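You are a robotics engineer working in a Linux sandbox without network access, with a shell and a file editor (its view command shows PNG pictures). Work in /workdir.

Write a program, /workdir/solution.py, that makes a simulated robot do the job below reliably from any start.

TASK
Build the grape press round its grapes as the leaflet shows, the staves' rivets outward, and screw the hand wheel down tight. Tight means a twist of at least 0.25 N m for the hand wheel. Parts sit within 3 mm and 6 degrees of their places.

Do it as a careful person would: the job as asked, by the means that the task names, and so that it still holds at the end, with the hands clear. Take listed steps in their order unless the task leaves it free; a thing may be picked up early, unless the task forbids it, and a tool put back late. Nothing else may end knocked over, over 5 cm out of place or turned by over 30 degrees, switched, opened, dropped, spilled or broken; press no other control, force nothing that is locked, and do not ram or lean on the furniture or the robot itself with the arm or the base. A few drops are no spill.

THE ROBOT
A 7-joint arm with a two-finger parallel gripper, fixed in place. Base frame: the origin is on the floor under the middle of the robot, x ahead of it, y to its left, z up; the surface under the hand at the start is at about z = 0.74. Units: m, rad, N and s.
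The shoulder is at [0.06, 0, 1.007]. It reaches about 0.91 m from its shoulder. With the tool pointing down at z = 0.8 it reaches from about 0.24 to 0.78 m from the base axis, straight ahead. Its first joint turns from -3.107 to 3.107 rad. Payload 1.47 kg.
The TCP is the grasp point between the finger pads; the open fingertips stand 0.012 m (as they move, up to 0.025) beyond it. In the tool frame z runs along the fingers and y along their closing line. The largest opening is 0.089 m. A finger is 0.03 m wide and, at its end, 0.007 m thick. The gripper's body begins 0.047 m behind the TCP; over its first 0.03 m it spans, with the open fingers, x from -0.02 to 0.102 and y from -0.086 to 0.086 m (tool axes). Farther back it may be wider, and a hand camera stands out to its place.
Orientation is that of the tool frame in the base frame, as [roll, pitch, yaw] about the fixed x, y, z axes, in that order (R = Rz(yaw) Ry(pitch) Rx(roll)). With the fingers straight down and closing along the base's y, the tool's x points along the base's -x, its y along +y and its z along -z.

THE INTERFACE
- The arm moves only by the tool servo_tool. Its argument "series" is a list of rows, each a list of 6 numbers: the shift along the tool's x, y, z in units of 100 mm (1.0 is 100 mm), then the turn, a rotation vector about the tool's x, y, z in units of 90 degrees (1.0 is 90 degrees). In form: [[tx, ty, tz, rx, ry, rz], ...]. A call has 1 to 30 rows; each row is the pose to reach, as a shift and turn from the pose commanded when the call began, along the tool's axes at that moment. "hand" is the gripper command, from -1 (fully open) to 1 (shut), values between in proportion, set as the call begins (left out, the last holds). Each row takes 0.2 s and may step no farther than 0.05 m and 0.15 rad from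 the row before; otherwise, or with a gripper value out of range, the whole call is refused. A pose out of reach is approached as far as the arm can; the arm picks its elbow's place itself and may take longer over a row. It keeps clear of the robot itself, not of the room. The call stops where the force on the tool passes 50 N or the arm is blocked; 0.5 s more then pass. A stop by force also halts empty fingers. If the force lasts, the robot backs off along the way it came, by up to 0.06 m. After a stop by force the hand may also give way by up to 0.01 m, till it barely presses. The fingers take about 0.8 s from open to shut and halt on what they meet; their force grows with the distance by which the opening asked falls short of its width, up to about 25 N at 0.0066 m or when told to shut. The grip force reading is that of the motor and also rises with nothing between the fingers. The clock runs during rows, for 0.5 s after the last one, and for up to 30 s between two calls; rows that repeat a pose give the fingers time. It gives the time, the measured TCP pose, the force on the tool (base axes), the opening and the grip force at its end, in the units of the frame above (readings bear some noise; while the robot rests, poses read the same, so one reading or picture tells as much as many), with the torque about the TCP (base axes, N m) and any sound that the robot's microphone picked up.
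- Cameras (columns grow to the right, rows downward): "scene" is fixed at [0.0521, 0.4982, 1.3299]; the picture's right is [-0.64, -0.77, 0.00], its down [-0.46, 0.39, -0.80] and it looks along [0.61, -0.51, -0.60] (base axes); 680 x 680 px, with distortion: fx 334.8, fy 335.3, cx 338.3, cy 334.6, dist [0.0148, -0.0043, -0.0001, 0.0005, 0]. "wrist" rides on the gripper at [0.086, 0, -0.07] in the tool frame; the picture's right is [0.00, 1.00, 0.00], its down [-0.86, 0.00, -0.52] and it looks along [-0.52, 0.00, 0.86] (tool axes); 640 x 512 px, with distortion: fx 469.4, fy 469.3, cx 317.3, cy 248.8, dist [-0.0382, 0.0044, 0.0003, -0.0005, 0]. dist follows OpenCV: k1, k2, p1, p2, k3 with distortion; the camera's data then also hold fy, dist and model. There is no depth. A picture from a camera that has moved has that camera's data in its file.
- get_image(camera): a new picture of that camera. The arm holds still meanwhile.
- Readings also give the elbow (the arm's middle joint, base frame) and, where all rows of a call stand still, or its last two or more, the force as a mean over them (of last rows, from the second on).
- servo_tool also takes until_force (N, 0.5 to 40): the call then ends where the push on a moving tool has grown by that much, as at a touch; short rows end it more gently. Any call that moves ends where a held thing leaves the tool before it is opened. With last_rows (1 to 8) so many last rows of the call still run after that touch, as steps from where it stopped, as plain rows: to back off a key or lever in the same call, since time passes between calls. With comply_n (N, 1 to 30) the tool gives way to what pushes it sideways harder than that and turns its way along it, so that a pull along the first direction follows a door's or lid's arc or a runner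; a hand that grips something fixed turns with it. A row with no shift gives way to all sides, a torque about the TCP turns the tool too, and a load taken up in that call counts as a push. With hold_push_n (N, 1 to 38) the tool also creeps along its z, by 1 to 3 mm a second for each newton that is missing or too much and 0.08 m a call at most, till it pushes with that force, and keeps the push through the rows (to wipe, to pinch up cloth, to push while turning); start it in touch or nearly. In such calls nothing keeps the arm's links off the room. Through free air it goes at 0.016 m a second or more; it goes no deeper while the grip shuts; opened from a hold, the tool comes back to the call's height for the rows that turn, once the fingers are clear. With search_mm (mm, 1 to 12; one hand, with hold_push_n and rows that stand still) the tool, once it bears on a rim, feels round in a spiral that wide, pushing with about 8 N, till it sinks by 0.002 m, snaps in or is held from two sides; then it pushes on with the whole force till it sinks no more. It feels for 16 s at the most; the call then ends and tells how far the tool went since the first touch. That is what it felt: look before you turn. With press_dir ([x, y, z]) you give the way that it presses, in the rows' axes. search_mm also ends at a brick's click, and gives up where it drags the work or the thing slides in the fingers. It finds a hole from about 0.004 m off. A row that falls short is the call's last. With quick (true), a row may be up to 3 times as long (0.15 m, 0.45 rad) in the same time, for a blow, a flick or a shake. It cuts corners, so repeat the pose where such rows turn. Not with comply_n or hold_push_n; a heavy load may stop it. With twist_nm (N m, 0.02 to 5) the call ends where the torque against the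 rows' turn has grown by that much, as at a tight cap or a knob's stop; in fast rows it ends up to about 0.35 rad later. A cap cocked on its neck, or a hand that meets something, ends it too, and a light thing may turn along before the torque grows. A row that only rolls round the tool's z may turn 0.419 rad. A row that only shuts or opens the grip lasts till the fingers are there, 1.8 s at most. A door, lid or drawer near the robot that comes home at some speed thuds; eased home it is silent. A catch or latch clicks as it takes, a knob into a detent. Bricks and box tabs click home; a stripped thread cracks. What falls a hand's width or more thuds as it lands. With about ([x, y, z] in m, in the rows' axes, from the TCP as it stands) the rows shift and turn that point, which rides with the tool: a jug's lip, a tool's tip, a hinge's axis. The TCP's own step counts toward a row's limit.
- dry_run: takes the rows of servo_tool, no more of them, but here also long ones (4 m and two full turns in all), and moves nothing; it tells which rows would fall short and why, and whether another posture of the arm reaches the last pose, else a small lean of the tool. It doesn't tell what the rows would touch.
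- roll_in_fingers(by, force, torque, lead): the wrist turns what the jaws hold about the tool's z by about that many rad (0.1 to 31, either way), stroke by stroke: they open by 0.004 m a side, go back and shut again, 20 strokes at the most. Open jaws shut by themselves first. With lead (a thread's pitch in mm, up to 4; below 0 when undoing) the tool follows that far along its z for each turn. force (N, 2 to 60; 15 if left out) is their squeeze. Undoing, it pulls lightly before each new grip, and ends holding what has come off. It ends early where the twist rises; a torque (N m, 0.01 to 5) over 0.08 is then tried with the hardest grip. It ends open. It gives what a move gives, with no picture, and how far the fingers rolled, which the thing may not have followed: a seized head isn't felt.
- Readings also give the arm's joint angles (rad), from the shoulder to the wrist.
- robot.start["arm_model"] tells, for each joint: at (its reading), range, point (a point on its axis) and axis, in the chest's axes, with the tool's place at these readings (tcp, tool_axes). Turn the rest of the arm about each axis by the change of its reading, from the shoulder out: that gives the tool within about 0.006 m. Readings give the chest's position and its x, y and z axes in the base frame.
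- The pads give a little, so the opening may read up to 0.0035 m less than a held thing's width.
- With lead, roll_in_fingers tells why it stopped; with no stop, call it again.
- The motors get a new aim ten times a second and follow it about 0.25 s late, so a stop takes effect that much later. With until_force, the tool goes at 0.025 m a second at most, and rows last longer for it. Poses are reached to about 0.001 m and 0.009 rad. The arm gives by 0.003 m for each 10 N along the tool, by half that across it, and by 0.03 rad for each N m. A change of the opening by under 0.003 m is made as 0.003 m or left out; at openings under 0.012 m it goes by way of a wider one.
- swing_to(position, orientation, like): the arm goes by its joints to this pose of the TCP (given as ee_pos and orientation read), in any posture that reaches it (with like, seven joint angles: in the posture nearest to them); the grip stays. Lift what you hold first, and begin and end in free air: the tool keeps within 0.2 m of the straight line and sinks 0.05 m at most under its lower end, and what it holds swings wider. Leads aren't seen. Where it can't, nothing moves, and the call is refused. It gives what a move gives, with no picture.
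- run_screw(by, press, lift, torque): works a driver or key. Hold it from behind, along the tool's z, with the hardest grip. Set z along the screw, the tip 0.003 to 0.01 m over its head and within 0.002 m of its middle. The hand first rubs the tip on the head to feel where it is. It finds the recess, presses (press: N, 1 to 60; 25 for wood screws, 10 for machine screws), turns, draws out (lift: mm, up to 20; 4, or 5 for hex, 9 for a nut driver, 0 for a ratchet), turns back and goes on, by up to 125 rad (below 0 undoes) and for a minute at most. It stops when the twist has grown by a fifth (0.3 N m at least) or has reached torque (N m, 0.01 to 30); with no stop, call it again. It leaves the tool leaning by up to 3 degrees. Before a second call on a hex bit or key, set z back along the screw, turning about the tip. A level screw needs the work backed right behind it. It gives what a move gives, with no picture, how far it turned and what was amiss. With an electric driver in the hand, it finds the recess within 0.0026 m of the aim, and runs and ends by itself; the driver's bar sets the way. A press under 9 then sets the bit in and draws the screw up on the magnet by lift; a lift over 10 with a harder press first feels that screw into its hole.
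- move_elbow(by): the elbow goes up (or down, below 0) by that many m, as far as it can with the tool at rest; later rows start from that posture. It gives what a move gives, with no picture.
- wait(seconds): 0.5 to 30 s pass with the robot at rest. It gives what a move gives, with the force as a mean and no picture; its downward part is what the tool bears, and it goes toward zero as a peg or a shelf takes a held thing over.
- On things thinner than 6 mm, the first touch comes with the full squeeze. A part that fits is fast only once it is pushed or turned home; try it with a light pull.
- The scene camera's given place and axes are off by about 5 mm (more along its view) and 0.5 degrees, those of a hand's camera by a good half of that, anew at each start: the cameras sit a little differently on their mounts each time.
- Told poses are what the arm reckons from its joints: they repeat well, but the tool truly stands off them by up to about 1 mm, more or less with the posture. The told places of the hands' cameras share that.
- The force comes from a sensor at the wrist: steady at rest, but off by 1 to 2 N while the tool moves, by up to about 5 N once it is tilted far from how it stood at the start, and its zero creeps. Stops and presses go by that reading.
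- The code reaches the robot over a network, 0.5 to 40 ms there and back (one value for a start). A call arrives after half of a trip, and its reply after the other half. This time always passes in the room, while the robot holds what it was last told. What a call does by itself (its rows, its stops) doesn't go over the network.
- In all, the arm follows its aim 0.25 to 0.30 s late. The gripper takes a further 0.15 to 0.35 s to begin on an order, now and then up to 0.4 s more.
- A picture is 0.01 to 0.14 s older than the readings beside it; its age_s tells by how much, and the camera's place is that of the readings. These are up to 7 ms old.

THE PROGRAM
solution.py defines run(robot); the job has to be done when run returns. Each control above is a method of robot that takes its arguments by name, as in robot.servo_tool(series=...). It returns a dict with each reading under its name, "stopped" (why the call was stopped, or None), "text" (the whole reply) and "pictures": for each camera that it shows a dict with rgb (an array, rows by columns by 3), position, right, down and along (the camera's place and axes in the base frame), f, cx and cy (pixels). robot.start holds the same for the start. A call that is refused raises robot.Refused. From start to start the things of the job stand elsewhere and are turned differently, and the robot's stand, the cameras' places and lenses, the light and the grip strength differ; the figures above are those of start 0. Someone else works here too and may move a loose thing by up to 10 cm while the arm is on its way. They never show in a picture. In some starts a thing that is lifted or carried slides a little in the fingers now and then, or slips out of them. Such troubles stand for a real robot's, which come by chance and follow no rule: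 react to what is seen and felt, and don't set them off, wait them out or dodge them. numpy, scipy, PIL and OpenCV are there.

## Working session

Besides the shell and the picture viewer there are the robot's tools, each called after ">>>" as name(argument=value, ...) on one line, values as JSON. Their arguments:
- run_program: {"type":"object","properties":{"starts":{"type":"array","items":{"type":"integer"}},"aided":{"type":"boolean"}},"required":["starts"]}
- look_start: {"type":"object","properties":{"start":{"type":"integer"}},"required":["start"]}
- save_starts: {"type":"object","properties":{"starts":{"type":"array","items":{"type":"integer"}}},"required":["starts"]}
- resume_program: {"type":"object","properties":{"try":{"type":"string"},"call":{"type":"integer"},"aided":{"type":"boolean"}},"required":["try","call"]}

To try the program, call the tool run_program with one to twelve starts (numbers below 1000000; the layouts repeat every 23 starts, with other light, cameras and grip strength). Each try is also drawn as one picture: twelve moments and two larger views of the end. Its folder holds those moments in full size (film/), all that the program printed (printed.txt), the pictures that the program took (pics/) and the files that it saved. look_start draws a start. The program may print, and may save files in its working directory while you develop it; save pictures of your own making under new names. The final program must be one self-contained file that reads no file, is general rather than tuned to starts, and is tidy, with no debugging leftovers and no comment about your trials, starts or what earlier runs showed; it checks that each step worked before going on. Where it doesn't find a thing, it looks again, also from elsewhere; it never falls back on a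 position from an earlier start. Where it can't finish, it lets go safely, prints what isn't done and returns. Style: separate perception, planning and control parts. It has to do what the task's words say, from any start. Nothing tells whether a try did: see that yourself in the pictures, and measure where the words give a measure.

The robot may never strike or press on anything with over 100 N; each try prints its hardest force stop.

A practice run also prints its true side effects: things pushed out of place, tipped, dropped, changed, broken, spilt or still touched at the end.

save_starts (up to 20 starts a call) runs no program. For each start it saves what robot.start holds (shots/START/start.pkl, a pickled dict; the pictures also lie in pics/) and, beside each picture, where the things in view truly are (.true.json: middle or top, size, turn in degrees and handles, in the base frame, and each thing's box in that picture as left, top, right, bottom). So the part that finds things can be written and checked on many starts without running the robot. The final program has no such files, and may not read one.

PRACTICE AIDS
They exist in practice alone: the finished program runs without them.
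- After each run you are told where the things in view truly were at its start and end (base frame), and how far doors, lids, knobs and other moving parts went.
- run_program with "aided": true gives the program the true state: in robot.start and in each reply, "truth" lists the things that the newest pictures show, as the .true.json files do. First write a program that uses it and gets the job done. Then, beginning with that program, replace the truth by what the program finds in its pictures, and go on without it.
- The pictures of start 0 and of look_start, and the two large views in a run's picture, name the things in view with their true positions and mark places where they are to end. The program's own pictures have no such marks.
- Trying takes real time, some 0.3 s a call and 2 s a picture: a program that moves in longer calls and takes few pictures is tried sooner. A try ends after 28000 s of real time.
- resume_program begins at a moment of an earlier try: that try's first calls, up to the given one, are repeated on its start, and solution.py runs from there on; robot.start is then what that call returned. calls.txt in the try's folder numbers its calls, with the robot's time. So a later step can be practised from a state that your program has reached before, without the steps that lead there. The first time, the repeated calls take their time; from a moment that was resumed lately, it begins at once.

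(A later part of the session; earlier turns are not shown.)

```bash
cd /workdir && cat src/c_perception.py
```

```text
# ======================================================================================
# Perception: pictures
# ======================================================================================

# Each colour as ranges of hue (degrees), saturation and log brightness against the bare table.
COLOURS = {
    "purple": ((14, 60), (0.15, 9), (-9, 9)),
    "red": ((-18, 12), (0.25, 9), (-9, 9)),
    "dark wood": ((-45, -20), (0.13, 0.47), (-9, 0.1)),
    "oak": ((-62, -41), (0.22, 9), (-9, 9)),
    "pale wood": ((-66, -42), (0.18, 0.62), (-9, 9)),
    "brass": ((-100, -66), (0.2, 9), (-9, 9)),
    "ivory": ((-999, 999), (-1, 0.2), (-0.7, 9)),
    "print": ((-999, 999), (0.16, 9), (-9, 9)),
}
LOOKS_LIKE = {"oak": "pale wood", "pale wood": "oak"}


def within(values, limits, softness):
    """1 well inside the limits, 0 well outside, a ramp between."""
    return np.clip(np.minimum(values - limits[0], limits[1] - values) / softness + 0.5, 0, 1)


def table_colour(pictures):
    """The colour of the bare table, which fills most of the pictures."""
    pixels = np.vstack([cv2.resize(picture["rgb"], (80, 64), interpolation=cv2.INTER_AREA)[:38]
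                        for picture in pictures]).reshape(-1, 3).astype(float)
    return np.median(pixels[np.ptp(np.log(pixels + 5), axis=1) < 0.25], axis=0)


def fill_hull(image, pixels, value):
    hull = cv2.convexHull(np.round(np.clip(pixels, -2000, 2000) * 8).astype(np.int32))
    cv2.fillConvexPoly(image, hull, value, shift=3)


class View:
    """A picture of the wrist camera, free of distortion and colour cast."""

    def __init__(self, picture, white, mount, tool, opening):
        self.lens = np.array([[picture["f"], 0, picture["cx"]],
                              [0, picture["fy"], picture["cy"]], [0, 0, 1.0]])
        axes = np.column_stack([picture["right"], picture["down"], picture["along"]])
        self.told = Pose(picture["position"], turn(turn_vector(axes)))
        self.camera = self.told * mount
        self.tool = tool
        self.fingers = finger_shape(round(opening / MM))
        self.size = np.array(picture["rgb"].shape[1::-1])
        maps = cv2.initUndistortRectifyMap(self.lens, np.array(picture["dist"], float), None,
                                           self.lens, tuple(self.size.tolist()), cv2.CV_32FC1)
        rgb = (picture["rgb"] / white).astype(np.float32)
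        self.rgb = cv2.remap(rgb, *maps, cv2.INTER_CUBIC, borderMode=cv2.BORDER_REPLICATE)
        self.shares = {}

    @cached_property
    def tones(self):
        """Hue, saturation and log brightness of each pixel."""
        red, green, blue = cv2.split(np.log(cv2.GaussianBlur(self.rgb, (0, 0), 1).clip(0) + 0.03))
        return (np.degrees(np.arctan2(blue - green, red - green)),
                np.hypot(blue - green, red - green), green)

    @cached_property
    def contrast(self):
        """Brightness and two colour differences, for finding edges."""
        mixing = np.array([[0.3, 0.6, 0.1], [1.5, -1.5, 0], [0, -1.5, 1.5]], np.float32)
        return cv2.GaussianBlur(self.rgb @ mixing.T, (0, 0), 0.6)

    def share(self, colour):
        """How well each pixel matches the colour, from 0 to 1."""
        if colour not in self.shares:
            ramps = map(within, self.tones, COLOURS[colour], (8, 0.08, 0.3))
            self.shares[colour] = np.prod(list(ramps), axis=0).astype(np.float32)
        return self.shares[colour]

    def project(self, points, camera=None):
        seen = (camera or self.camera).inverse()(points) @ self.lens.T
        return seen[:, :2] / np.maximum(seen[:, 2:], 5 * MM)

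    def frames(self, points, border=4):
        pixels = self.project(points)
        return np.all((pixels > border) & (pixels < self.size - border), axis=1)

    def shows(self, points, things):
        """Which points lie in the picture, with neither a finger nor a thing before them."""
        shown = self.frames(points)
        for shape, pose, margin in [(self.fingers, self.tool, 0.3 * MM)] + [
                (thing.shape, thing.pose, -0.4 * MM) for thing in things]:
            local = pose.inverse()
            shown[shown] = ~shape.hides(local(points[shown]), local(self.camera.p), margin)
        return shown

    def sample(self, image, points):
        return cv2.remap(image, np.float32(self.project(points)[None]), None, cv2.INTER_LINEAR)[0]

    def uncovered(self, things, colours=None):
        """1 where the picture shows neither the fingers nor a part of the things in those colours."""
        mask = np.ones(self.size[::-1], np.uint8)
        for shape, pose in [(self.fingers, self.tool)] + [(t.shape, t.pose) for t in things]:
            for solid in shape.solids:
                if not (colours and solid.colour) or solid.colour in colours:
                    fill_hull(mask, self.project(pose(solid.corners)), 0)
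        return cv2.erode(mask, np.ones((5, 5), np.uint8)).astype(np.float32)

    def depths(self, things):
        """How far away the things are at each pixel."""
        depths = np.full(self.size[::-1] // 2, 9.0, np.float32)
        for thing in things:
            points = thing.pose(thing.shape.surface(3 * MM))
            points = points[self.frames(points, 0)]
            columns, rows = (self.project(points) / 2).astype(int).T
            np.minimum.at(depths, (rows, columns), np.linalg.norm(points - self.camera.p, axis=1))
        depths = cv2.morphologyEx(depths, cv2.MORPH_OPEN, np.ones((5, 5), np.uint8))
        return cv2.resize(depths, tuple(self.size.tolist()), interpolation=cv2.INTER_NEAREST)

    def from_above(self, image, corner, cell, size):
        """The image laid on the level plane through corner; columns run along x, rows along y."""
        plane = np.column_stack([(cell, 0, 0), (0, cell, 0), corner - self.camera.p])
        return cv2.warpPerspective(image, self.lens @ self.camera.R.T @ plane, tuple(size),
                                   flags=cv2.INTER_LINEAR | cv2.WARP_INVERSE_MAP)


# ======================================================================================
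# Perception: finding a thing by its coloured silhouette
# ======================================================================================

class Finder:
    """Looks for things in some views, leaving out what the known things cover."""

    def __init__(self, views, known):
        self.views = views
        self.masks = [view.uncovered(known) for view in views]

    def near(self, kind, guess, reach, swings):
        """The best score and pose within reach of a guess, turned by one of the swings."""
        shape, middle = kind.shape, guess(kind.shape.middle)
        cell = max(1.5 * MM, shape.radius / 45, reach / 25)
        steps = int(reach / cell)
        poses = [nudged(guess, middle, (0, 0, 0, 0, 0, swing)) for swing in swings]
        agreement, sight = np.stack([self.votes(view, mask, kind, poses, middle, cell, steps)
                                     for view, mask in zip(self.views, self.masks)], axis=1)
        scores = agreement.sum(axis=0) / (sight.sum(axis=0) + 0.05)
        scores *= np.clip(sight.max(axis=0) / 0.7, 0, 1)
        best, row, column = np.unravel_index(scores.argmax(), scores.shape)
        shift = np.array([column - steps, row - steps, 0]) * cell
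        return float(scores.max()), poses[best].shifted(shift)

    @staticmethod
    def votes(view, mask, kind, poses, middle, cell, steps):
        """For each pose and shift: the colours' agreement, and the share that is in sight."""
        eye, solids = view.camera.p, kind.shape.solids
        rays = np.array([pose(kind.shape.corners) for pose in poses]) - eye
        votes = np.zeros((2, len(poses), 2 * steps + 1, 2 * steps + 1), np.float32)
        if rays[..., 2].max() > -0.03 or not view.frames(middle[None], -60)[0]:
            return votes
        shadows = (eye + rays * ((middle[2] - eye[2]) / rays[..., 2:]))[..., :2]
        low = shadows.min(axis=(0, 1)) - 4 * cell
        size = ((shadows.max(axis=(0, 1)) - low) / cell).astype(int) + 5
        patch = (np.r_[low - steps * cell, middle[2]], cell, (size + 2 * steps).tolist())
        sight = view.from_above(mask, *patch)
        signs = {colour: view.from_above(view.share(colour), *patch) * 2 * sight - sight
                 for colour in kind.colours}
        cuts = np.cumsum([len(solid.corners) for solid in solids])
        for k, shadow in enumerate((shadows - low) / cell):
            labels = np.zeros(size[::-1], np.uint8)
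            for solid, corners in zip(solids, np.split(shadow, cuts)):
                fill_hull(labels, corners, (kind.colours + [solid.colour]).index(solid.colour) + 1)
            for label, colour in enumerate(kind.colours, 1):
                inside = (labels == label).astype(np.float32)
                around = cv2.dilate(inside, np.ones((7, 7), np.uint8)) - inside
                inside, around = inside / (inside.sum() + 1), around / (around.sum() + 1)
                votes[0, k] += cv2.matchTemplate(signs[colour], inside - around, cv2.TM_CCORR)
                votes[1, k] += cv2.matchTemplate(sight, inside + around, cv2.TM_CCORR)
        return votes / (2 * len(kind.colours))

    def coloured_spots(self, kind, tile):
        """The middles of those tiles of the table that show something of the kind's colour."""
        corner, cell = np.array([0.15, -0.85, TABLE + kind.shape.middle[2]]), 5 * MM
        patch = (corner, cell, (170, 340))
        colour, sight = np.sum([[view.from_above(view.share(kind.colours[-1]) * mask, *patch),
                                 view.from_above(mask, *patch)]
                                for view, mask in zip(self.views, self.masks)], axis=0)
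        stride = round(tile / cell)
        area = cv2.boxFilter(np.float32(colour > 0.6 * sight + 0.1), -1, (stride, stride),
                             normalize=False) * cell ** 2
        area = cv2.dilate(area, np.ones((round(kind.shape.radius / cell),) * 2, np.uint8))
        return [corner + np.array([column, row, 0]) * stride * cell
                for row, column in np.argwhere(area[::stride, ::stride] > (14 * MM) ** 2)]

    def anywhere(self, kind, yaws=None, tile=0.12):
        """Scores and poses, best first, of such things as stand somewhere on the table."""
        if yaws is None:
            yaws = np.arange(0, 2 * np.pi / kind.folds - 0.01, np.pi / 12)
        rough = [self.near(kind, Pose((*(spot - kind.shape.middle)[:2], TABLE)), tile * 0.6, yaws)
                 for spot in self.coloured_spots(kind, tile)]
        return distinct(kind, [self.near(kind, pose, 20 * MM, np.linspace(-0.2, 0.2, 9))
                               for _, pose in distinct(kind, rough)[:4]])


def distinct(kind, finds):
    """The finds, best first, without the poorer ones at the same place."""
    kept = []
    for score, pose in sorted(finds, key=lambda find: -find[0]):
        if all(np.linalg.norm(pose(kind.shape.middle) - other(kind.shape.middle))
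               > kind.shape.radius / 2 for _, other in kept):
            kept.append((score, pose))
    return kept


# ======================================================================================
# Perception: fitting a thing's edges
# ======================================================================================

@dataclass
class Matches:
    """Where a picture shows some of a shape's edge points."""
    pixels: np.ndarray
    normals: np.ndarray
    weights: np.ndarray
    due: np.ndarray           # which of the edges ought to show


def match_edges(view, camera, shape, pose, index, reach):
    """Looks across each edge, up to reach pixels either way, for a step that fits it."""
    points, along, face_a, face_b = (shape.edges[index] @ pose.R.T).transpose(1, 0, 2)
    points = points + pose.p
    sight = unit(camera.p - points)
    facing_a, facing_b = np.sum(face_a * sight, axis=1), np.sum(face_b * sight, axis=1)
    crease = np.minimum(facing_a, facing_b) > 0
    a_first = np.where(crease, face_a[:, 2] > face_b[:, 2], facing_a > facing_b)[:, None]
    outward = np.where(a_first, 1, -1) * (face_b - face_a)
    pixels = view.project(points, camera)
    tangents = unit(view.project(points + along * 1e-4, camera) - pixels)
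    normals = tangents[:, ::-1] * (1, -1)
    beyond = np.where(a_first, face_a, face_b)
    outward = outward - beyond * np.sum(outward * beyond, axis=1, keepdims=True)
    normals *= np.sign(np.sum(normals * (view.project(points + outward * 1e-4, camera) - pixels),
                              axis=1, keepdims=True))
    offsets = np.arange(-reach - 2.5, reach + 2.6, 0.5)
    lines = pixels[:, None] + offsets[:, None] * normals[:, None]

    def profile(image):
        return np.mean([cv2.remap(image, np.float32(lines + side * tangents[:, None]), None,
                                  cv2.INTER_LINEAR) for side in (-1.5, 0, 1.5)], axis=0)

    share = np.zeros(lines.shape[:2])
    for colour in set(shape.edge_colours[index]):
        chosen = shape.edge_colours[index] == colour
        share[chosen] = profile(view.share(colour))[chosen]
    contrast = profile(view.contrast)
    change = contrast[:, 5:-3] - contrast[:, 3:-5]
    strength = np.linalg.norm(change, axis=2)
    inner, outer = share[:, :-10], share[:, 10:]
    sharp = (np.abs(face_a[:, 2] - face_b[:, 2]) > 0.5)[:, None]
    fitting = np.where(crease[:, None], sharp * (change[:, 1:-1, 0] < 0) * (0.5 + outer / 2),
                       1 - 0.85 * outer) * inner
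    before, at, after = strength[:, :-2], strength[:, 1:-1], strength[:, 2:]
    offsets = offsets[5:-5]
    merit = fitting * np.sqrt(at) * (at >= after) * (at > before)
    best = np.arange(len(index)), np.argmax(merit * np.exp(-(offsets / reach) ** 2 / 2), axis=1)
    bend = np.minimum(before[best] - 2 * at[best] + after[best], -1e-6)
    found = offsets[best[1]] + np.clip((before[best] - after[best]) / bend / 4, -0.5, 0.5)
    seen = np.maximum(facing_a, facing_b) > 0.05
    weights = np.clip(merit[best] / 0.3 - 0.15, 0, 1) * seen
    return Matches(pixels + normals * found[:, None], normals, weights, seen & (~crease | sharp[:, 0]))


def fit_edges(views, kind, others, model, spreads, reaches):
    """Fits the parameters of model(x) -> (thing's pose, correction of the camera).

    They start at 0 with the given spreads. Returns them and the share of edges that fit."""
    shape, x = kind.shape, np.zeros(len(spreads))
    first = Thing(kind, model(x)[0])
    indices = [np.flatnonzero(view.shows(first.pose(shape.edges[:, 0]), others + [first]))
               for view in views]
    shown = [(view, index) for view, index in zip(views, indices) if len(index)]
    if not shown:
        return x, 0.0

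    def misses(x):
        pose, correction = model(x)
        return np.concatenate([
            np.sum((view.project(pose(shape.edges[index, 0]), view.camera * correction)
                    - match.pixels) * match.normals, axis=1)
            for (view, index), match in zip(shown, matches)])

    for reach in reaches:
        pose, correction = model(x)
        matches = [match_edges(view, view.camera * correction, shape, pose, index, reach)
                   for view, index in shown]
        weights = np.concatenate([match.weights for match in matches])
        miss = misses(x)
        slopes = np.column_stack([(misses(x + step) - miss) / 0.01
                                  for step in np.diag(spreads) * 0.01])
        start, scaled = x / spreads, x / spreads
        for _ in range(6):
            rest = miss + slopes @ (scaled - start)
            trust = 0.25 * weights / (1 + (rest / max(0.7, reach / 4)) ** 2)
            scaled = scaled - np.linalg.solve(slopes.T * trust @ slopes + np.eye(len(x)),
                                              slopes.T @ (trust * rest) + scaled)
        x = scaled * spreads
    right = (weights > 0) & (np.abs(misses(x)) < 1.2)
    return x, float(right.sum() / (sum(match.due.sum() for match in matches) + 5))


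def refine(views, thing, others, spread=(5 * MM, 5 * MM, 0, 0, 0, 0.1), reaches=(8, 5, 3, 2)):
    """The thing's pose by its edges, and how well they fit."""
    def model(x):
        return nudged(thing.pose, thing.middle, x), Pose()

    x, fit = fit_edges(views, thing.kind, others, model, np.array(spread) + 1e-9, reaches)
    return model(x)[0], fit


def hold_seen(view, kind, hold, width):
    """The tool in the frame of the thing that it holds, and how well the edges fit.

    The thing may have slid down between the pads, or swung about their closing line."""
    pads = UP * (fingertip(width) - 10 * MM)

    def fitted(slide, swing, slack):
        start = nudged(hold.inverse(), pads, np.array([0, 0, slide, 0, swing, 0]))
        spreads = np.array([0.6 * MM, 0.4 * MM, 0.5 * MM * slack, 0.01, 0.012 * slack, 0.012])
        x, fit = fit_edges([view], kind, [], lambda x: (view.tool * nudged(start, pads, x), Pose()),
                           spreads, (10, 6, 4, 3, 2))
        return nudged(start, pads, x).inverse(), fit

    firm = fitted(0.0, 0.0, 1)
    slid = max((fitted(slide * MM, swing, 3) for slide in range(0, 21, 3)
                for swing in np.linspace(-0.3, 0.3, 13)), key=lambda find: find[1])
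    return slid if slid[1] > firm[1] + 0.15 else firm


def colour_seen(views, thing, others):
    """How much of the thing shows its colour, in the view that shows least of it."""
    points, shares = thing.pose(thing.shape.core), [1.0]
    for view in views:
        shown = points[view.shows(points, others)]
        if len(shown) > len(points) / 10:
            shares.append(view.sample(view.share(thing.kind.colours[0]), shown).mean())
    return float(min(shares))


def calibrate(views, press, others):
    """The press's pose and the camera's true seat, from views all round the press."""
    def model(x):
        return press.pose * Pose.flat(x[0], x[1], 0, x[2]), Pose.twist(x[3:])

    spreads = np.array([10 * MM, 10 * MM, 0.1] + [3 * MM] * 3 + [0.01] * 3)
    x, fit = fit_edges(views, press.kind, others, model, spreads, (14, 10, 7, 5, 3, 2, 2))
    return *model(x), fit


# ======================================================================================
# Perception: small marks that tell which way round a thing stands
# ======================================================================================

def spout_and_feet_seen(views, pose):
    """How red it is where a press at this pose has its spout and its feet."""
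    foot = level(rectangle(104, 114, -8, 8), 5)
    marks = [foot @ turn(UP * k * 2 * np.pi / 3) for k in range(3)]
    marks.append(np.array([(-120, 0, 30), (-124, 0, 30), (-128, 0, 30)]))
    cover, total = [Thing(PRESS, pose.raised(-6 * MM))], 0.0
    for mark in marks:
        points = pose(mark * MM)
        reds = np.concatenate([view.sample(view.share("red"), points)[view.shows(points, cover)]
                               for view in views])
        total += reds.sum() / (len(reds) + 1)
    return total


def rivets_seen(views, staves, others):
    """How much greyer than the wood beside them the places of the staves' rivets are."""
    total = weight = 0.0
    for view in views:
        for stave in staves:
            points = stave.pose(np.array([(7, 0, 69), (7, -8, 69), (7, 8, 69)]) * MM)
            facing = unit(view.camera.p - points[0]) @ stave.pose.R[:, 0]
            if facing > 0.2 and view.shows(points, others + staves).all():
                rivet, *wood = view.sample(view.tones[1], points)
                total += facing * (min(wood) - rivet)
                weight += facing
    return total / (weight + 0.2)


# ======================================================================================
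# Perception: finding a thing that lies anyhow
# ======================================================================================

class Carving:
    """A box of cells over the table; a cell counts where all views show a colour that no known
    thing explains, and counts against where a view sees through it."""

    HEIGHT = 0.21

    def __init__(self, views, known, kind, centre, reach, cell):
        self.views, self.known, self.kind, self.cell = views, known, kind, cell
        self.low = np.array([centre[0] - reach, centre[1] - reach, TABLE - cell / 2])
        size = (np.array([2 * reach, 2 * reach, self.HEIGHT]) / cell).astype(int)
        self.points = self.low + np.indices(size).reshape(3, -1).T * cell
        votes, sight = np.sum([self.votes(view, kind.colours[0]) for view in views], axis=0)
        self.field = np.where(sight > 0, votes / (sight + 1.5), -0.3).reshape(size)
        self.field[:, :, 0] = -2

    def votes(self, view, colour):
        share = view.share(colour)
        strange = view.uncovered(self.known, [colour, LOOKS_LIKE.get(colour)])
        depths = view.depths(self.known) * view.uncovered([])
        pixels = view.project(self.points).round().astype(int).clip(0, view.size - 1).T[::-1]
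        shown = view.frames(self.points) & (np.linalg.norm(self.points - view.camera.p, axis=1)
                                            < depths[tuple(pixels)] + 2 * MM)
        return np.array([(share * strange - 2 * (1 - share))[tuple(pixels)] * shown, shown])

    def brightest(self):
        """The spot with most of the colour, and how much that is."""
        blurred = ndimage.gaussian_filter(self.field.clip(0), 10 * MM / self.cell)
        return self.points[blurred.argmax()], float(blurred.max())

    def scores(self, middles, axes):
        core = self.kind.shape.core[:120] - self.kind.shape.middle
        cells = (middles[:, None] + core @ axes.transpose(0, 2, 1) - self.low) / self.cell
        values = ndimage.map_coordinates(self.field, cells.reshape(-1, 3).T, order=1, cval=-2)
        return values.reshape(len(middles), -1).mean(axis=1) - (middles[:, 2] - TABLE) / 2

    def rough_poses(self, count=4000, kept=40, trials=30):
        """Poses that fill the counting cells, best first, by random search."""
        shape, random = self.kind.shape, np.random.default_rng(0)
        chances = self.field.clip(0).ravel() ** 2 + 1e-12
        seeds = random.choice(self.points, count, p=chances / chances.sum())
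        faces = Rotation.create_group("O")[random.integers(24, size=count)]
        axes = (turn(random.normal(size=(count, 3)) * random.choice([0.05, 0.5], (count, 1)))
                @ turn(np.outer(random.uniform(0, 2 * np.pi, count), UP)) @ faces.as_matrix())
        middles = seeds - np.einsum("nij,nj->ni", axes, random.choice(shape.core - shape.middle, count))
        best = np.argsort(-self.scores(middles, axes))[:kept]
        middles, axes = middles[best], axes[best]
        for stride in np.geomspace(12 * MM, 1 * MM, 30):
            steps = random.normal(size=(kept, trials, 6)) * stride * (random.random((kept, trials, 6)) < 0.5)
            steps[:, 0] = 0
            middles = (middles[:, None] + steps[..., :3]).reshape(-1, 3)
            axes = turn(steps[..., 3:].reshape(-1, 3) * 1.5 / shape.radius) @ axes.repeat(trials, axis=0)
            scores = self.scores(middles, axes).reshape(kept, trials)
            best = np.arange(kept) * trials + scores.argmax(axis=1)
            middles, axes = middles[best], axes[best]
        return [Pose(middles[k] - axes[k] @ shape.middle, axes[k])
                for k in np.argsort(-scores.max(axis=1))]

    def best_pose(self):
        """The pose whose edges fit best, whichever way round it lies, and how well they fit."""
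        kind, starts = self.kind, []
        for pose in self.rough_poses():
            for turning in (0 * X, np.pi * X, np.pi * Y, np.pi * UP):
                start = kind.right_side_up(kind.rolled(pose, turning))
                if len(starts) < 24 and not any(near(start, other, 6 * MM, 0.25) for other in starts):
                    starts.append(start)
        spread = (4 * MM, 4 * MM, 4 * MM, 0.15, 0.15, 0.15)
        finds = [refine(self.views, Thing(kind, start), self.known, spread, (12, 8, 5, 3, 2, 2))
                 for start in starts]
        return max(finds, key=lambda find: find[1])
```

```bash
cd /workdir && cat src/d_kinematics.py src/e_planning.py
```

```text
# ======================================================================================
# Planning: the arm's reach
# ======================================================================================

SHOULDER = np.array([0.06, 0.0, 0.0])
CAMERA_MOUNT = Pose((0.0863, 0.0, -0.0706),
                    np.column_stack([(0, 1, 0), (-0.856, 0, -0.517), (-0.517, 0, 0.856)]))


def tool_axes(bearing, pitch=0.0):
    """Fingers down, the camera on the side of bearing; pitch swings the fingers that way."""
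    down = np.column_stack([heading(bearing), heading(bearing - np.pi / 2), -UP])
    return down @ turn((0, pitch, 0))


def azimuth(point):
    return float(np.arctan2(point[1] - SHOULDER[1], point[0] - SHOULDER[0]))


def to_polar(pose):
    """A tool pose as azimuth, radius, height, two leans and the wrist's roll."""
    angle = azimuth(pose.p)
    axes = turn(-UP * angle) @ pose.R
    lean = unit(np.cross(-UP, axes[:, 2])) * np.arccos(np.clip(-axes[2, 2], -1, 1))
    roll = Pose(R=turn(-lean) @ axes).yaw
    return np.array([angle, np.hypot(*(pose.p - SHOULDER)[:2]), pose.p[2], *lean[:2], roll])


def from_polar(polar):
    angle, radius, height, lean_x, lean_y, roll = polar
    return Pose(SHOULDER + heading(angle) * radius + UP * height,
                turn(UP * angle) @ turn((lean_x, lean_y, 0)) @ tool_axes(roll))


def shares(rows, eased):
    """How much of a way is done after each row; eased, it starts and ends gently."""
    count = int(np.ceil(max(rows * (1.5 if eased else 1), 1)))
    done = np.arange(1, count + 1) / count
    return done * done * (3 - 2 * done) if eased else done


def straight(start, goal, step, eased=False):
    """Poses along a straight line, without the first."""
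    rows = max(np.linalg.norm(goal.p - start.p) / step,
               np.linalg.norm(turn_vector(goal.R @ start.R.T)) / 0.13)
    return [between(start, goal, share) for share in shares(rows, eased)]


def arc(start, goal, step, eased=False):
    """Poses round the robot's axis, so that the wrist never rolls through its stop."""
    first, last = to_polar(start), to_polar(goal)
    change = last - first
    length = np.linalg.norm(change[:3] * (max(first[1], last[1]), 1, 1))
    swing = abs(change[0] + change[5]) + np.linalg.norm(change[3:5]) * (1 + abs(change[0]))
    return [from_polar(first + change * s)
            for s in shares(max(length / step, swing / 0.135), eased)]


def lean_of(tool):
    return float(np.arccos(np.clip(-tool.R[2, 2], -1, 1)))


def roll_of(tool):
    return abs(to_polar(tool)[5])


class Kinematics:
    """The arm's joints, with the elbow kept up."""

    MOVING = [0, 1, 3, 4, 5, 6]
    SPARE_REACH = 6 * MM
    LARGEST_ROLL = 2.65
    LINK_RADIUS = 65 * MM

    def __init__(self, start):
        model = start["arm_model"]
        chest = Pose(start["chest position"], np.array(start["chest axes"]).T)
        self.zero = np.array(model["at"])
        self.points = chest(model["point"])
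        self.axes = unit(np.array(model["axis"]) @ chest.R.T)
        self.tool = chest * Pose(model["tcp"], np.array(model["tool_axes"]).T)
        self.low, self.high = (np.array(model["range"]) + (0.1, -0.1)).T

    def forward(self, joints):
        """The tool's pose, and a point on each joint's axis with that axis."""
        link, points, axes = Pose(), [], []
        turns = turn(self.axes * (joints - self.zero)[:, None])
        for point, axis, rotation in zip(self.points, self.axes, turns):
            points.append(link(point))
            axes.append(link.R @ axis)
            link = link * Pose(point - rotation @ point, rotation)
        return link * self.tool, np.array(points), np.array(axes)

    def links(self, joints):
        """Middles of balls that fill the wrist and the forearm."""
        tool, points, axes = self.forward(joints)
        wrist = tool([(0, 0, -0.17), (0, 0, -0.21), (0, 0, -0.25)])
        return np.vstack([wrist, points[5] - np.outer(np.arange(0, 0.3, 0.04), axes[4])])

    def solve(self, pose):
        """Joint angles that reach the pose with a little to spare, or None."""
        polar = to_polar(pose)
        if abs(polar[5]) > self.LARGEST_ROLL:
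            return None
        goal = pose.shifted(heading(polar[0]) * self.SPARE_REACH)
        joints = np.array([polar[0], 0.3, 0.0, 1.5, 0.0, 1.0, -polar[5]])
        weights = np.array([1, 1, 1, 0.3, 0.3, 0.3])
        for _ in range(25):
            tool, points, axes = self.forward(joints)
            error = np.r_[goal.p - tool.p, turn_vector(goal.R @ tool.R.T)] * weights
            if np.linalg.norm(error) < 0.5 * MM:
                return joints
            jacobian = (np.hstack([np.cross(axes, tool.p - points), axes])[self.MOVING] * weights).T
            change = jacobian.T @ np.linalg.solve(jacobian @ jacobian.T + 1e-4 * np.eye(6), error)
            joints[self.MOVING] += change * min(1.0, 0.4 / np.abs(change).max())
            joints = np.clip(joints, self.low, self.high)
        return None


# ======================================================================================
# Planning: grips, places and paths
# ======================================================================================

class Room:
    """What is known to stand on the table."""

    def __init__(self):
        self.things = []
        self.press = None
        self.table = None             # a patch of the table on which things were seen to stand

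    def add(self, kind, pose, **details):
        self.things.append(Thing(kind, pose, **details))
        return self.things[-1]

    def without(self, *left_out):
        return [thing for thing in self.things if thing not in left_out]

    def loose(self, kind):
        return [thing for thing in self.things if thing.kind is kind and not thing.place]

    def open_places(self, step):
        return [place for place in step.places if all(t.place is not place for t in self.things)]

    def open_steps(self):
        return [step for step in STEPS if self.open_places(step)]

    def move_press(self, pose):
        shift = pose * self.press.pose.inverse()
        for thing in self.things:
            if thing.place or thing is self.press:
                thing.pose = shift * thing.pose

    def staves_in(self, rack):
        return [thing for thing in self.things if thing.rack is rack]

    @staticmethod
    def on_table(thing):
        return bounds(thing.shape, thing.pose)[0][2] < TABLE + 3 * MM

    def mark_table(self):
        corners = np.vstack([thing.pose(thing.shape.corners)[:, :2] for thing in self.things])
        self.table = Solid(np.vstack([level(corners, 0), level(corners, 2)]))

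    def clearance(self, points, limit, ignored=()):
        """How far the points are from the nearest thing, up to limit."""
        things = self.without(*ignored)
        boxes = np.array([bounds(thing.shape, thing.pose) for thing in things]) + [[-limit], [limit]]
        rows = np.ascontiguousarray(points.T)
        met = np.all((boxes[:, 0] < rows.max(axis=1)) & (boxes[:, 1] > rows.min(axis=1)), axis=1)
        for k in np.flatnonzero(met):
            near = points[np.all((rows > boxes[k, 0, :, None]) & (rows < boxes[k, 1, :, None]), axis=0)]
            if len(near):
                limit = min(limit, things[k].shape.distance(things[k].pose.inverse()(near)).min())
        return limit


@dataclass(eq=False)
class Grip:
    """A way to take a thing."""
    thing: Thing
    width: float
    hold: Pose                # the tool in the thing's frame
    tool: Pose = None         # the tool as it takes the thing
    opening: float = 0.0      # of the fingers as they come down
    cost: float = 0.0
    escape: tuple = (0, 0, 0)     # sideways shift that frees the thing before it is lifted

    @property
    def release(self):
        return max(self.width + 4.5 * MM, 15 * MM)

    def load(self):
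        """Points on the thing, in the tool frame."""
        return self.hold.inverse()(self.thing.shape.surface(4 * MM))


@dataclass(eq=False)
class Move:
    """A grip and where it takes the thing: to a place in the press, or aside onto the table."""
    grip: Grip
    goal: Pose
    place: Pose = None
    tipped: bool = False
    drop: float = 0.0
    slides: bool = False      # whether the thing slides there instead of being lifted

    @property
    def tool(self):
        """The tool as it lets go: the thing is then `drop` too high where it is held."""
        if not self.tipped:
            return (self.goal * self.grip.hold).raised(self.drop)
        held_at, half_size = self.grip.hold.p[0], self.grip.thing.shape.half_size
        far_end = np.array([-np.copysign(half_size[0], held_at), 0, half_size[2] / 2])
        tip = (0, 0, 0, 0, self.drop / (far_end[0] - held_at), 0)
        return self.goal * nudged(self.grip.hold, far_end, tip)


def leaning_hold(pitch, width):
    """The tool in a pinch's frame, leaning about the closing line, its lowest part at the origin."""
    axes = tool_axes(0, pitch)
    tip = np.array([np.cos(pitch) * np.clip(pitch, -0.8, 0.8), 0, abs(np.sin(pitch))]) * 15 * MM
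    return Pose(tip - axes[:, 2] * fingertip(width), axes)


class Planner:
    PITCHES = (0, 0.12, -0.12, 0.24, -0.24, 0.38, -0.38, 0.52, 0.66, 0.8, 0.92)
    LIFT = 40 * MM
    PATH_MARGIN = 10 * MM

    def __init__(self, kinematics, room):
        self.kinematics, self.room = kinematics, room

    def reaches(self, tool):
        """Whether the arm gets there with its wrist and forearm clear."""
        joints, radius = self.kinematics.solve(tool), self.kinematics.LINK_RADIUS
        if joints is None:
            return False
        balls = self.kinematics.links(joints)
        return balls[:, 2].min() > TABLE + radius and self.room.clearance(balls, radius) >= radius

    def clear(self, points, tools, margin, ignored=()):
        """Whether points that ride with the tool keep off the things at all these poses."""
        return all(self.room.clearance(tool(points), margin, ignored) >= margin for tool in tools)

    def gripper_fits(self, tool, grip, opening, margin):
        """Whether the gripper can come straight down to the pose and work its fingers there."""
        shut, wide = (gripper_points(round(width / MM)) for width in (grip.width, opening))
        column = [tool.raised(height * MM) for height in (0, 10, 25, 45, 70, 100)]
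        return (tool(shut)[:, 2].min() > TABLE + 0.5 * MM
                and self.clear(shut, column[:1], margin, [grip.thing])
                and self.clear(wide, column, margin, [grip.thing]))

    # ---- taking a thing

    def grips(self, thing, lifting=True):
        """All ways to take the thing as it lies, whether they can be done or not."""
        found = []
        for pinch in thing.kind.pinches:
            frame = thing.pose * pinch.pose
            if frame.R[2, 2] < 0.6 or (lifting and not pinch.lifts):
                continue
            for side, pitch, skew in product((0, np.pi), self.PITCHES, pinch.skews):
                hold = pinch.pose * Pose.flat(0, 0, 0, side) * leaning_hold(pitch, pinch.width)
                tool = nudged(thing.pose, frame.p, (0, 0, 0, 0, 0, skew)) * hold
                opening = (pinch.width + 30 * MM * abs(np.sin(skew))) / np.cos(skew) + 18 * MM
                cost = pinch.cost + max(2 * pitch, -4 * pitch) + 3 * abs(skew) + roll_of(tool) ** 2 / 8
                cost += 2 * sum(near(hold, failed, 12 * MM, 0.3) for failed in thing.failed_holds)
                if opening < FULL_OPENING:
                    found.append(Grip(thing, pinch.width, hold, tool, opening, cost))
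        return sorted(found, key=lambda grip: grip.cost)

    def can_take(self, grip, margin):
        """Whether the grip can be done; finds the shift that frees a thing under an overhang."""
        if not (self.gripper_fits(grip.tool, grip, grip.opening, margin)
                and self.reaches(grip.tool) and self.reaches(grip.tool.raised(self.LIFT))):
            return False
        if grip.thing.rack:
            return True
        ignored = [grip.thing]
        carried = np.vstack([grip.load(), gripper_points(round(grip.width / MM))])
        shifts = [np.zeros(3)] + [heading(k * np.pi / 6) * length * MM
                                  for length in (12, 24, 40, 60) for k in range(12)]
        for shift in shifts:
            low = grip.tool.raised(2 * MM)
            slide = [low.shifted(shift * s) for s in (0.25, 0.5, 0.75)]
            rise = [low.shifted(shift).raised(height * MM) for height in range(0, 60, 8)]
            if (self.clear(carried, rise, min(margin, 3 * MM), ignored)
                    and self.clear(carried, slide, 0.0, ignored) and self.reaches(rise[3])):
                grip.escape = shift
                return True
        return False

    # ---- setting it down

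    def can_set(self, move, largest_drop=0.0, margin=2 * MM):
        """Whether the move can end as planned; finds the least drop that lets the fingers open."""
        for move.drop in np.arange(0, largest_drop + 0.5 * MM, MM):
            if self.gripper_fits(move.tool, move.grip, move.grip.release, margin):
                return self.reaches(move.tool) and self.reaches(move.tool.raised(2 * self.LIFT))
        return False

    def moves_into(self, grips, step, places):
        """All moves of these grips to the places in the press, the cheapest first."""
        found = []
        for grip, place, fold in product(grips, places, range(step.kind.folds)):
            spin = Pose.flat(0, 0, 0, fold * 2 * np.pi / step.kind.folds)
            move = Move(grip, self.room.press.pose * place * spin, place, step.tipped)
            if lean_of(move.tool) <= step.lean:
                found.append((grip.cost + roll_of(move.tool) ** 2 / 8, move))
        return [move for _, move in sorted(found, key=lambda pair: pair[0])]

    def direct_move(self, thing, step, places, margin):
        takes = lru_cache(maxsize=None)(lambda grip: self.can_take(grip, margin))
        for move in self.moves_into(self.grips(thing), step, places):
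            if takes(move.grip) and self.can_set(move, step.drop):
                return move
        return None

    def free_spots(self, thing):
        """Free places on the table within easy reach, the roomy and near ones first."""
        size, found = np.linalg.norm(thing.shape.half_size[:2]), []
        for angle, radius in product(np.arange(-1.1, 1.1, 0.05), np.arange(0.36, 0.66, 0.03)):
            spot = SHOULDER + heading(angle) * radius + UP * TABLE
            column = spot + np.outer([4, 14, 30, 45, 100], UP) * MM
            room = self.room.clearance(column, size + 60 * MM, [thing]) - size
            if room > 5 * MM and self.room.table.distance(spot)[0] < -size / 2 - 10 * MM:
                found.append((np.linalg.norm(spot - thing.middle) / 8 - room, spot))
        return [spot for _, spot in sorted(found, key=lambda pair: pair[0])]

    def moves_aside(self, grip, spots):
        """Moves that set the gripped thing down on the table."""
        kind = grip.thing.kind
        for spot, up in product(spots, kind.ups):
            moves = [Move(grip, Pose.flat(*spot, yaw) * kind.resting(up))
                     for yaw in np.arange(12) * np.pi / 6]
            for move in sorted(moves, key=lambda move: roll_of(move.tool)):
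                if (lean_of(move.tool) < 1.0
                        and self.clear(grip.load(), [move.tool], 5 * MM, [grip.thing])
                        and self.can_set(move, margin=5 * MM)):
                    yield move

    def staging_move(self, thing, step, places, margin):
        """A move to a spot on the table from where the thing can go straight to its place."""
        spots, was = self.free_spots(thing)[:40:4], thing.pose
        grips = (grip for grip in self.grips(thing) if self.can_take(grip, margin))
        for grip in islice(grips, 4):
            for move in islice(self.moves_aside(grip, spots), 12):
                thing.pose = move.goal
                onward = self.direct_move(thing, step, places, 3 * MM)
                thing.pose = was
                if onward:
                    return move
        return None

    def shoving_move(self, thing, step, places):
        """A move that slides the thing home from a little beside its place."""
        for move in self.moves_into(self.grips(thing, lifting=False), step, places):
            grip, move.tipped, move.slides = move.grip, False, True
            grip.opening = grip.release
            if (near(move.tool, grip.tool, 20 * MM, 0.3) and abs(move.tool.p[2] - grip.tool.p[2]) < MM
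                    and self.gripper_fits(grip.tool, grip, grip.opening, 0.3 * MM)
                    and self.can_set(move, margin=0.3 * MM)):
                return move
        return None

    def dragging_move(self, thing):
        """A move in which the shut fingers, pressed on its top, drag the thing to a freer spot."""
        def worth(shift):
            spot = thing.middle + shift
            return (self.room.clearance(spot + np.outer([0, 0.05, 0.1], UP), 0.12, [thing])
                    - np.linalg.norm((spot - SHOULDER)[:2]))

        top = (*thing.middle[:2], bounds(thing.shape, thing.pose)[1][2])
        shifts = sorted((heading(k * np.pi / 6) * 70 * MM for k in range(12)), key=worth)[:-5:-1]
        for pitch, roll in product(self.PITCHES, (0, 0.25, -0.25, 0.5, -0.5, 1.5, -1.5)):
            tool = Pose(top) * Pose.flat(0, 0, 0, azimuth(top) + roll) * leaning_hold(pitch, 0.0)
            grip = Grip(thing, 0.0, thing.pose.inverse() * tool, tool)
            if self.gripper_fits(tool, grip, 0.0, 6 * MM) and self.reaches(tool.raised(self.LIFT)):
                for move in (Move(grip, thing.pose.shifted(shift), slides=True) for shift in shifts):
                    way = [tool] + straight(tool, move.tool, 15 * MM)
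                    if (self.clear(grip.load(), way[1:], 2 * MM, [thing]) and self.can_set(move)
                            and self.clear(gripper_points(0), way, 4 * MM, [thing])
                            and all(map(self.reaches, way))):
                        return move
        return None

    def next_move(self, thing, step):
        places = self.room.open_places(step)
        if np.linalg.norm((thing.middle - self.room.press.middle)[:2]) < 60 * MM:
            move = self.shoving_move(thing, step, places)
            if move:
                return move
        for margin, plan in product((4 * MM, 1.5 * MM), (self.direct_move, self.staging_move)):
            move = plan(thing, step, places, margin)
            if move:
                return move
        return self.dragging_move(thing) if self.room.on_table(thing) else None

    # ---- getting there

    def lifted(self, tool, height):
        """The pose at that height, drawn in toward the robot as far as its reach needs."""
        for inward in np.arange(0, 0.13, 0.015):
            pose = Pose((*tool.p[:2], height), tool.R).shifted(-heading(azimuth(tool.p)) * inward)
            if self.kinematics.solve(pose) is not None:
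                return pose
        return None

    def route(self, start, goal, points, ignored=()):
        """The two corners of the lowest clear path up, over and down, or None."""
        ends = [min(self.room.clearance(end(points), 2 * MM, ignored), 2 * MM) for end in (start, goal)]
        for height in np.arange(max(start.p[2], goal.p[2]), 1.25, 0.015):
            first = start if height - start.p[2] < MM else self.lifted(start, height)
            last = goal if height - goal.p[2] < MM else self.lifted(goal, height)
            if first is None or last is None:
                return None
            over = arc(first, last, 12 * MM)
            if (self.clear(points, over, self.PATH_MARGIN, ignored)
                    and self.clear(points, straight(start, first, 12 * MM), ends[0] - MM, ignored)
                    and self.clear(points, straight(last, goal, 12 * MM), ends[1] - MM, ignored)
                    and all(self.reaches(pose) for pose in over[2:-1:4])):
                return first, last
        return None

    def hover(self, tool, points, least, ignored=()):
        """The lowest pose, at least so far over this one, that is free all round and above."""
        for height in np.arange(least, 0.2, 5 * MM):
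            column = [tool.raised(height + extra * MM) for extra in (0, 20, 40, 60)]
            if self.clear(points, column, self.PATH_MARGIN, ignored):
                return self.lifted(tool, tool.p[2] + height)
        return None

    def viewpoint(self, target, distance, roll=0.0, pitch=0.5):
        """A pose that aims the camera at the target, as near to that roll and pitch as can be."""
        for share, extra in product((1, 0.6, 0.3, 0), (0, 0.2, -0.2, 0.4, -0.4)):
            tool = Pose(R=tool_axes(azimuth(target) + roll * share, pitch + extra))
            camera = tool * CAMERA_MOUNT
            tool = tool.shifted(target - camera((0, 0, distance)))
            if self.reaches(tool) and self.clear(gripper_points(89), [tool], 15 * MM):
                return tool
        return None
```

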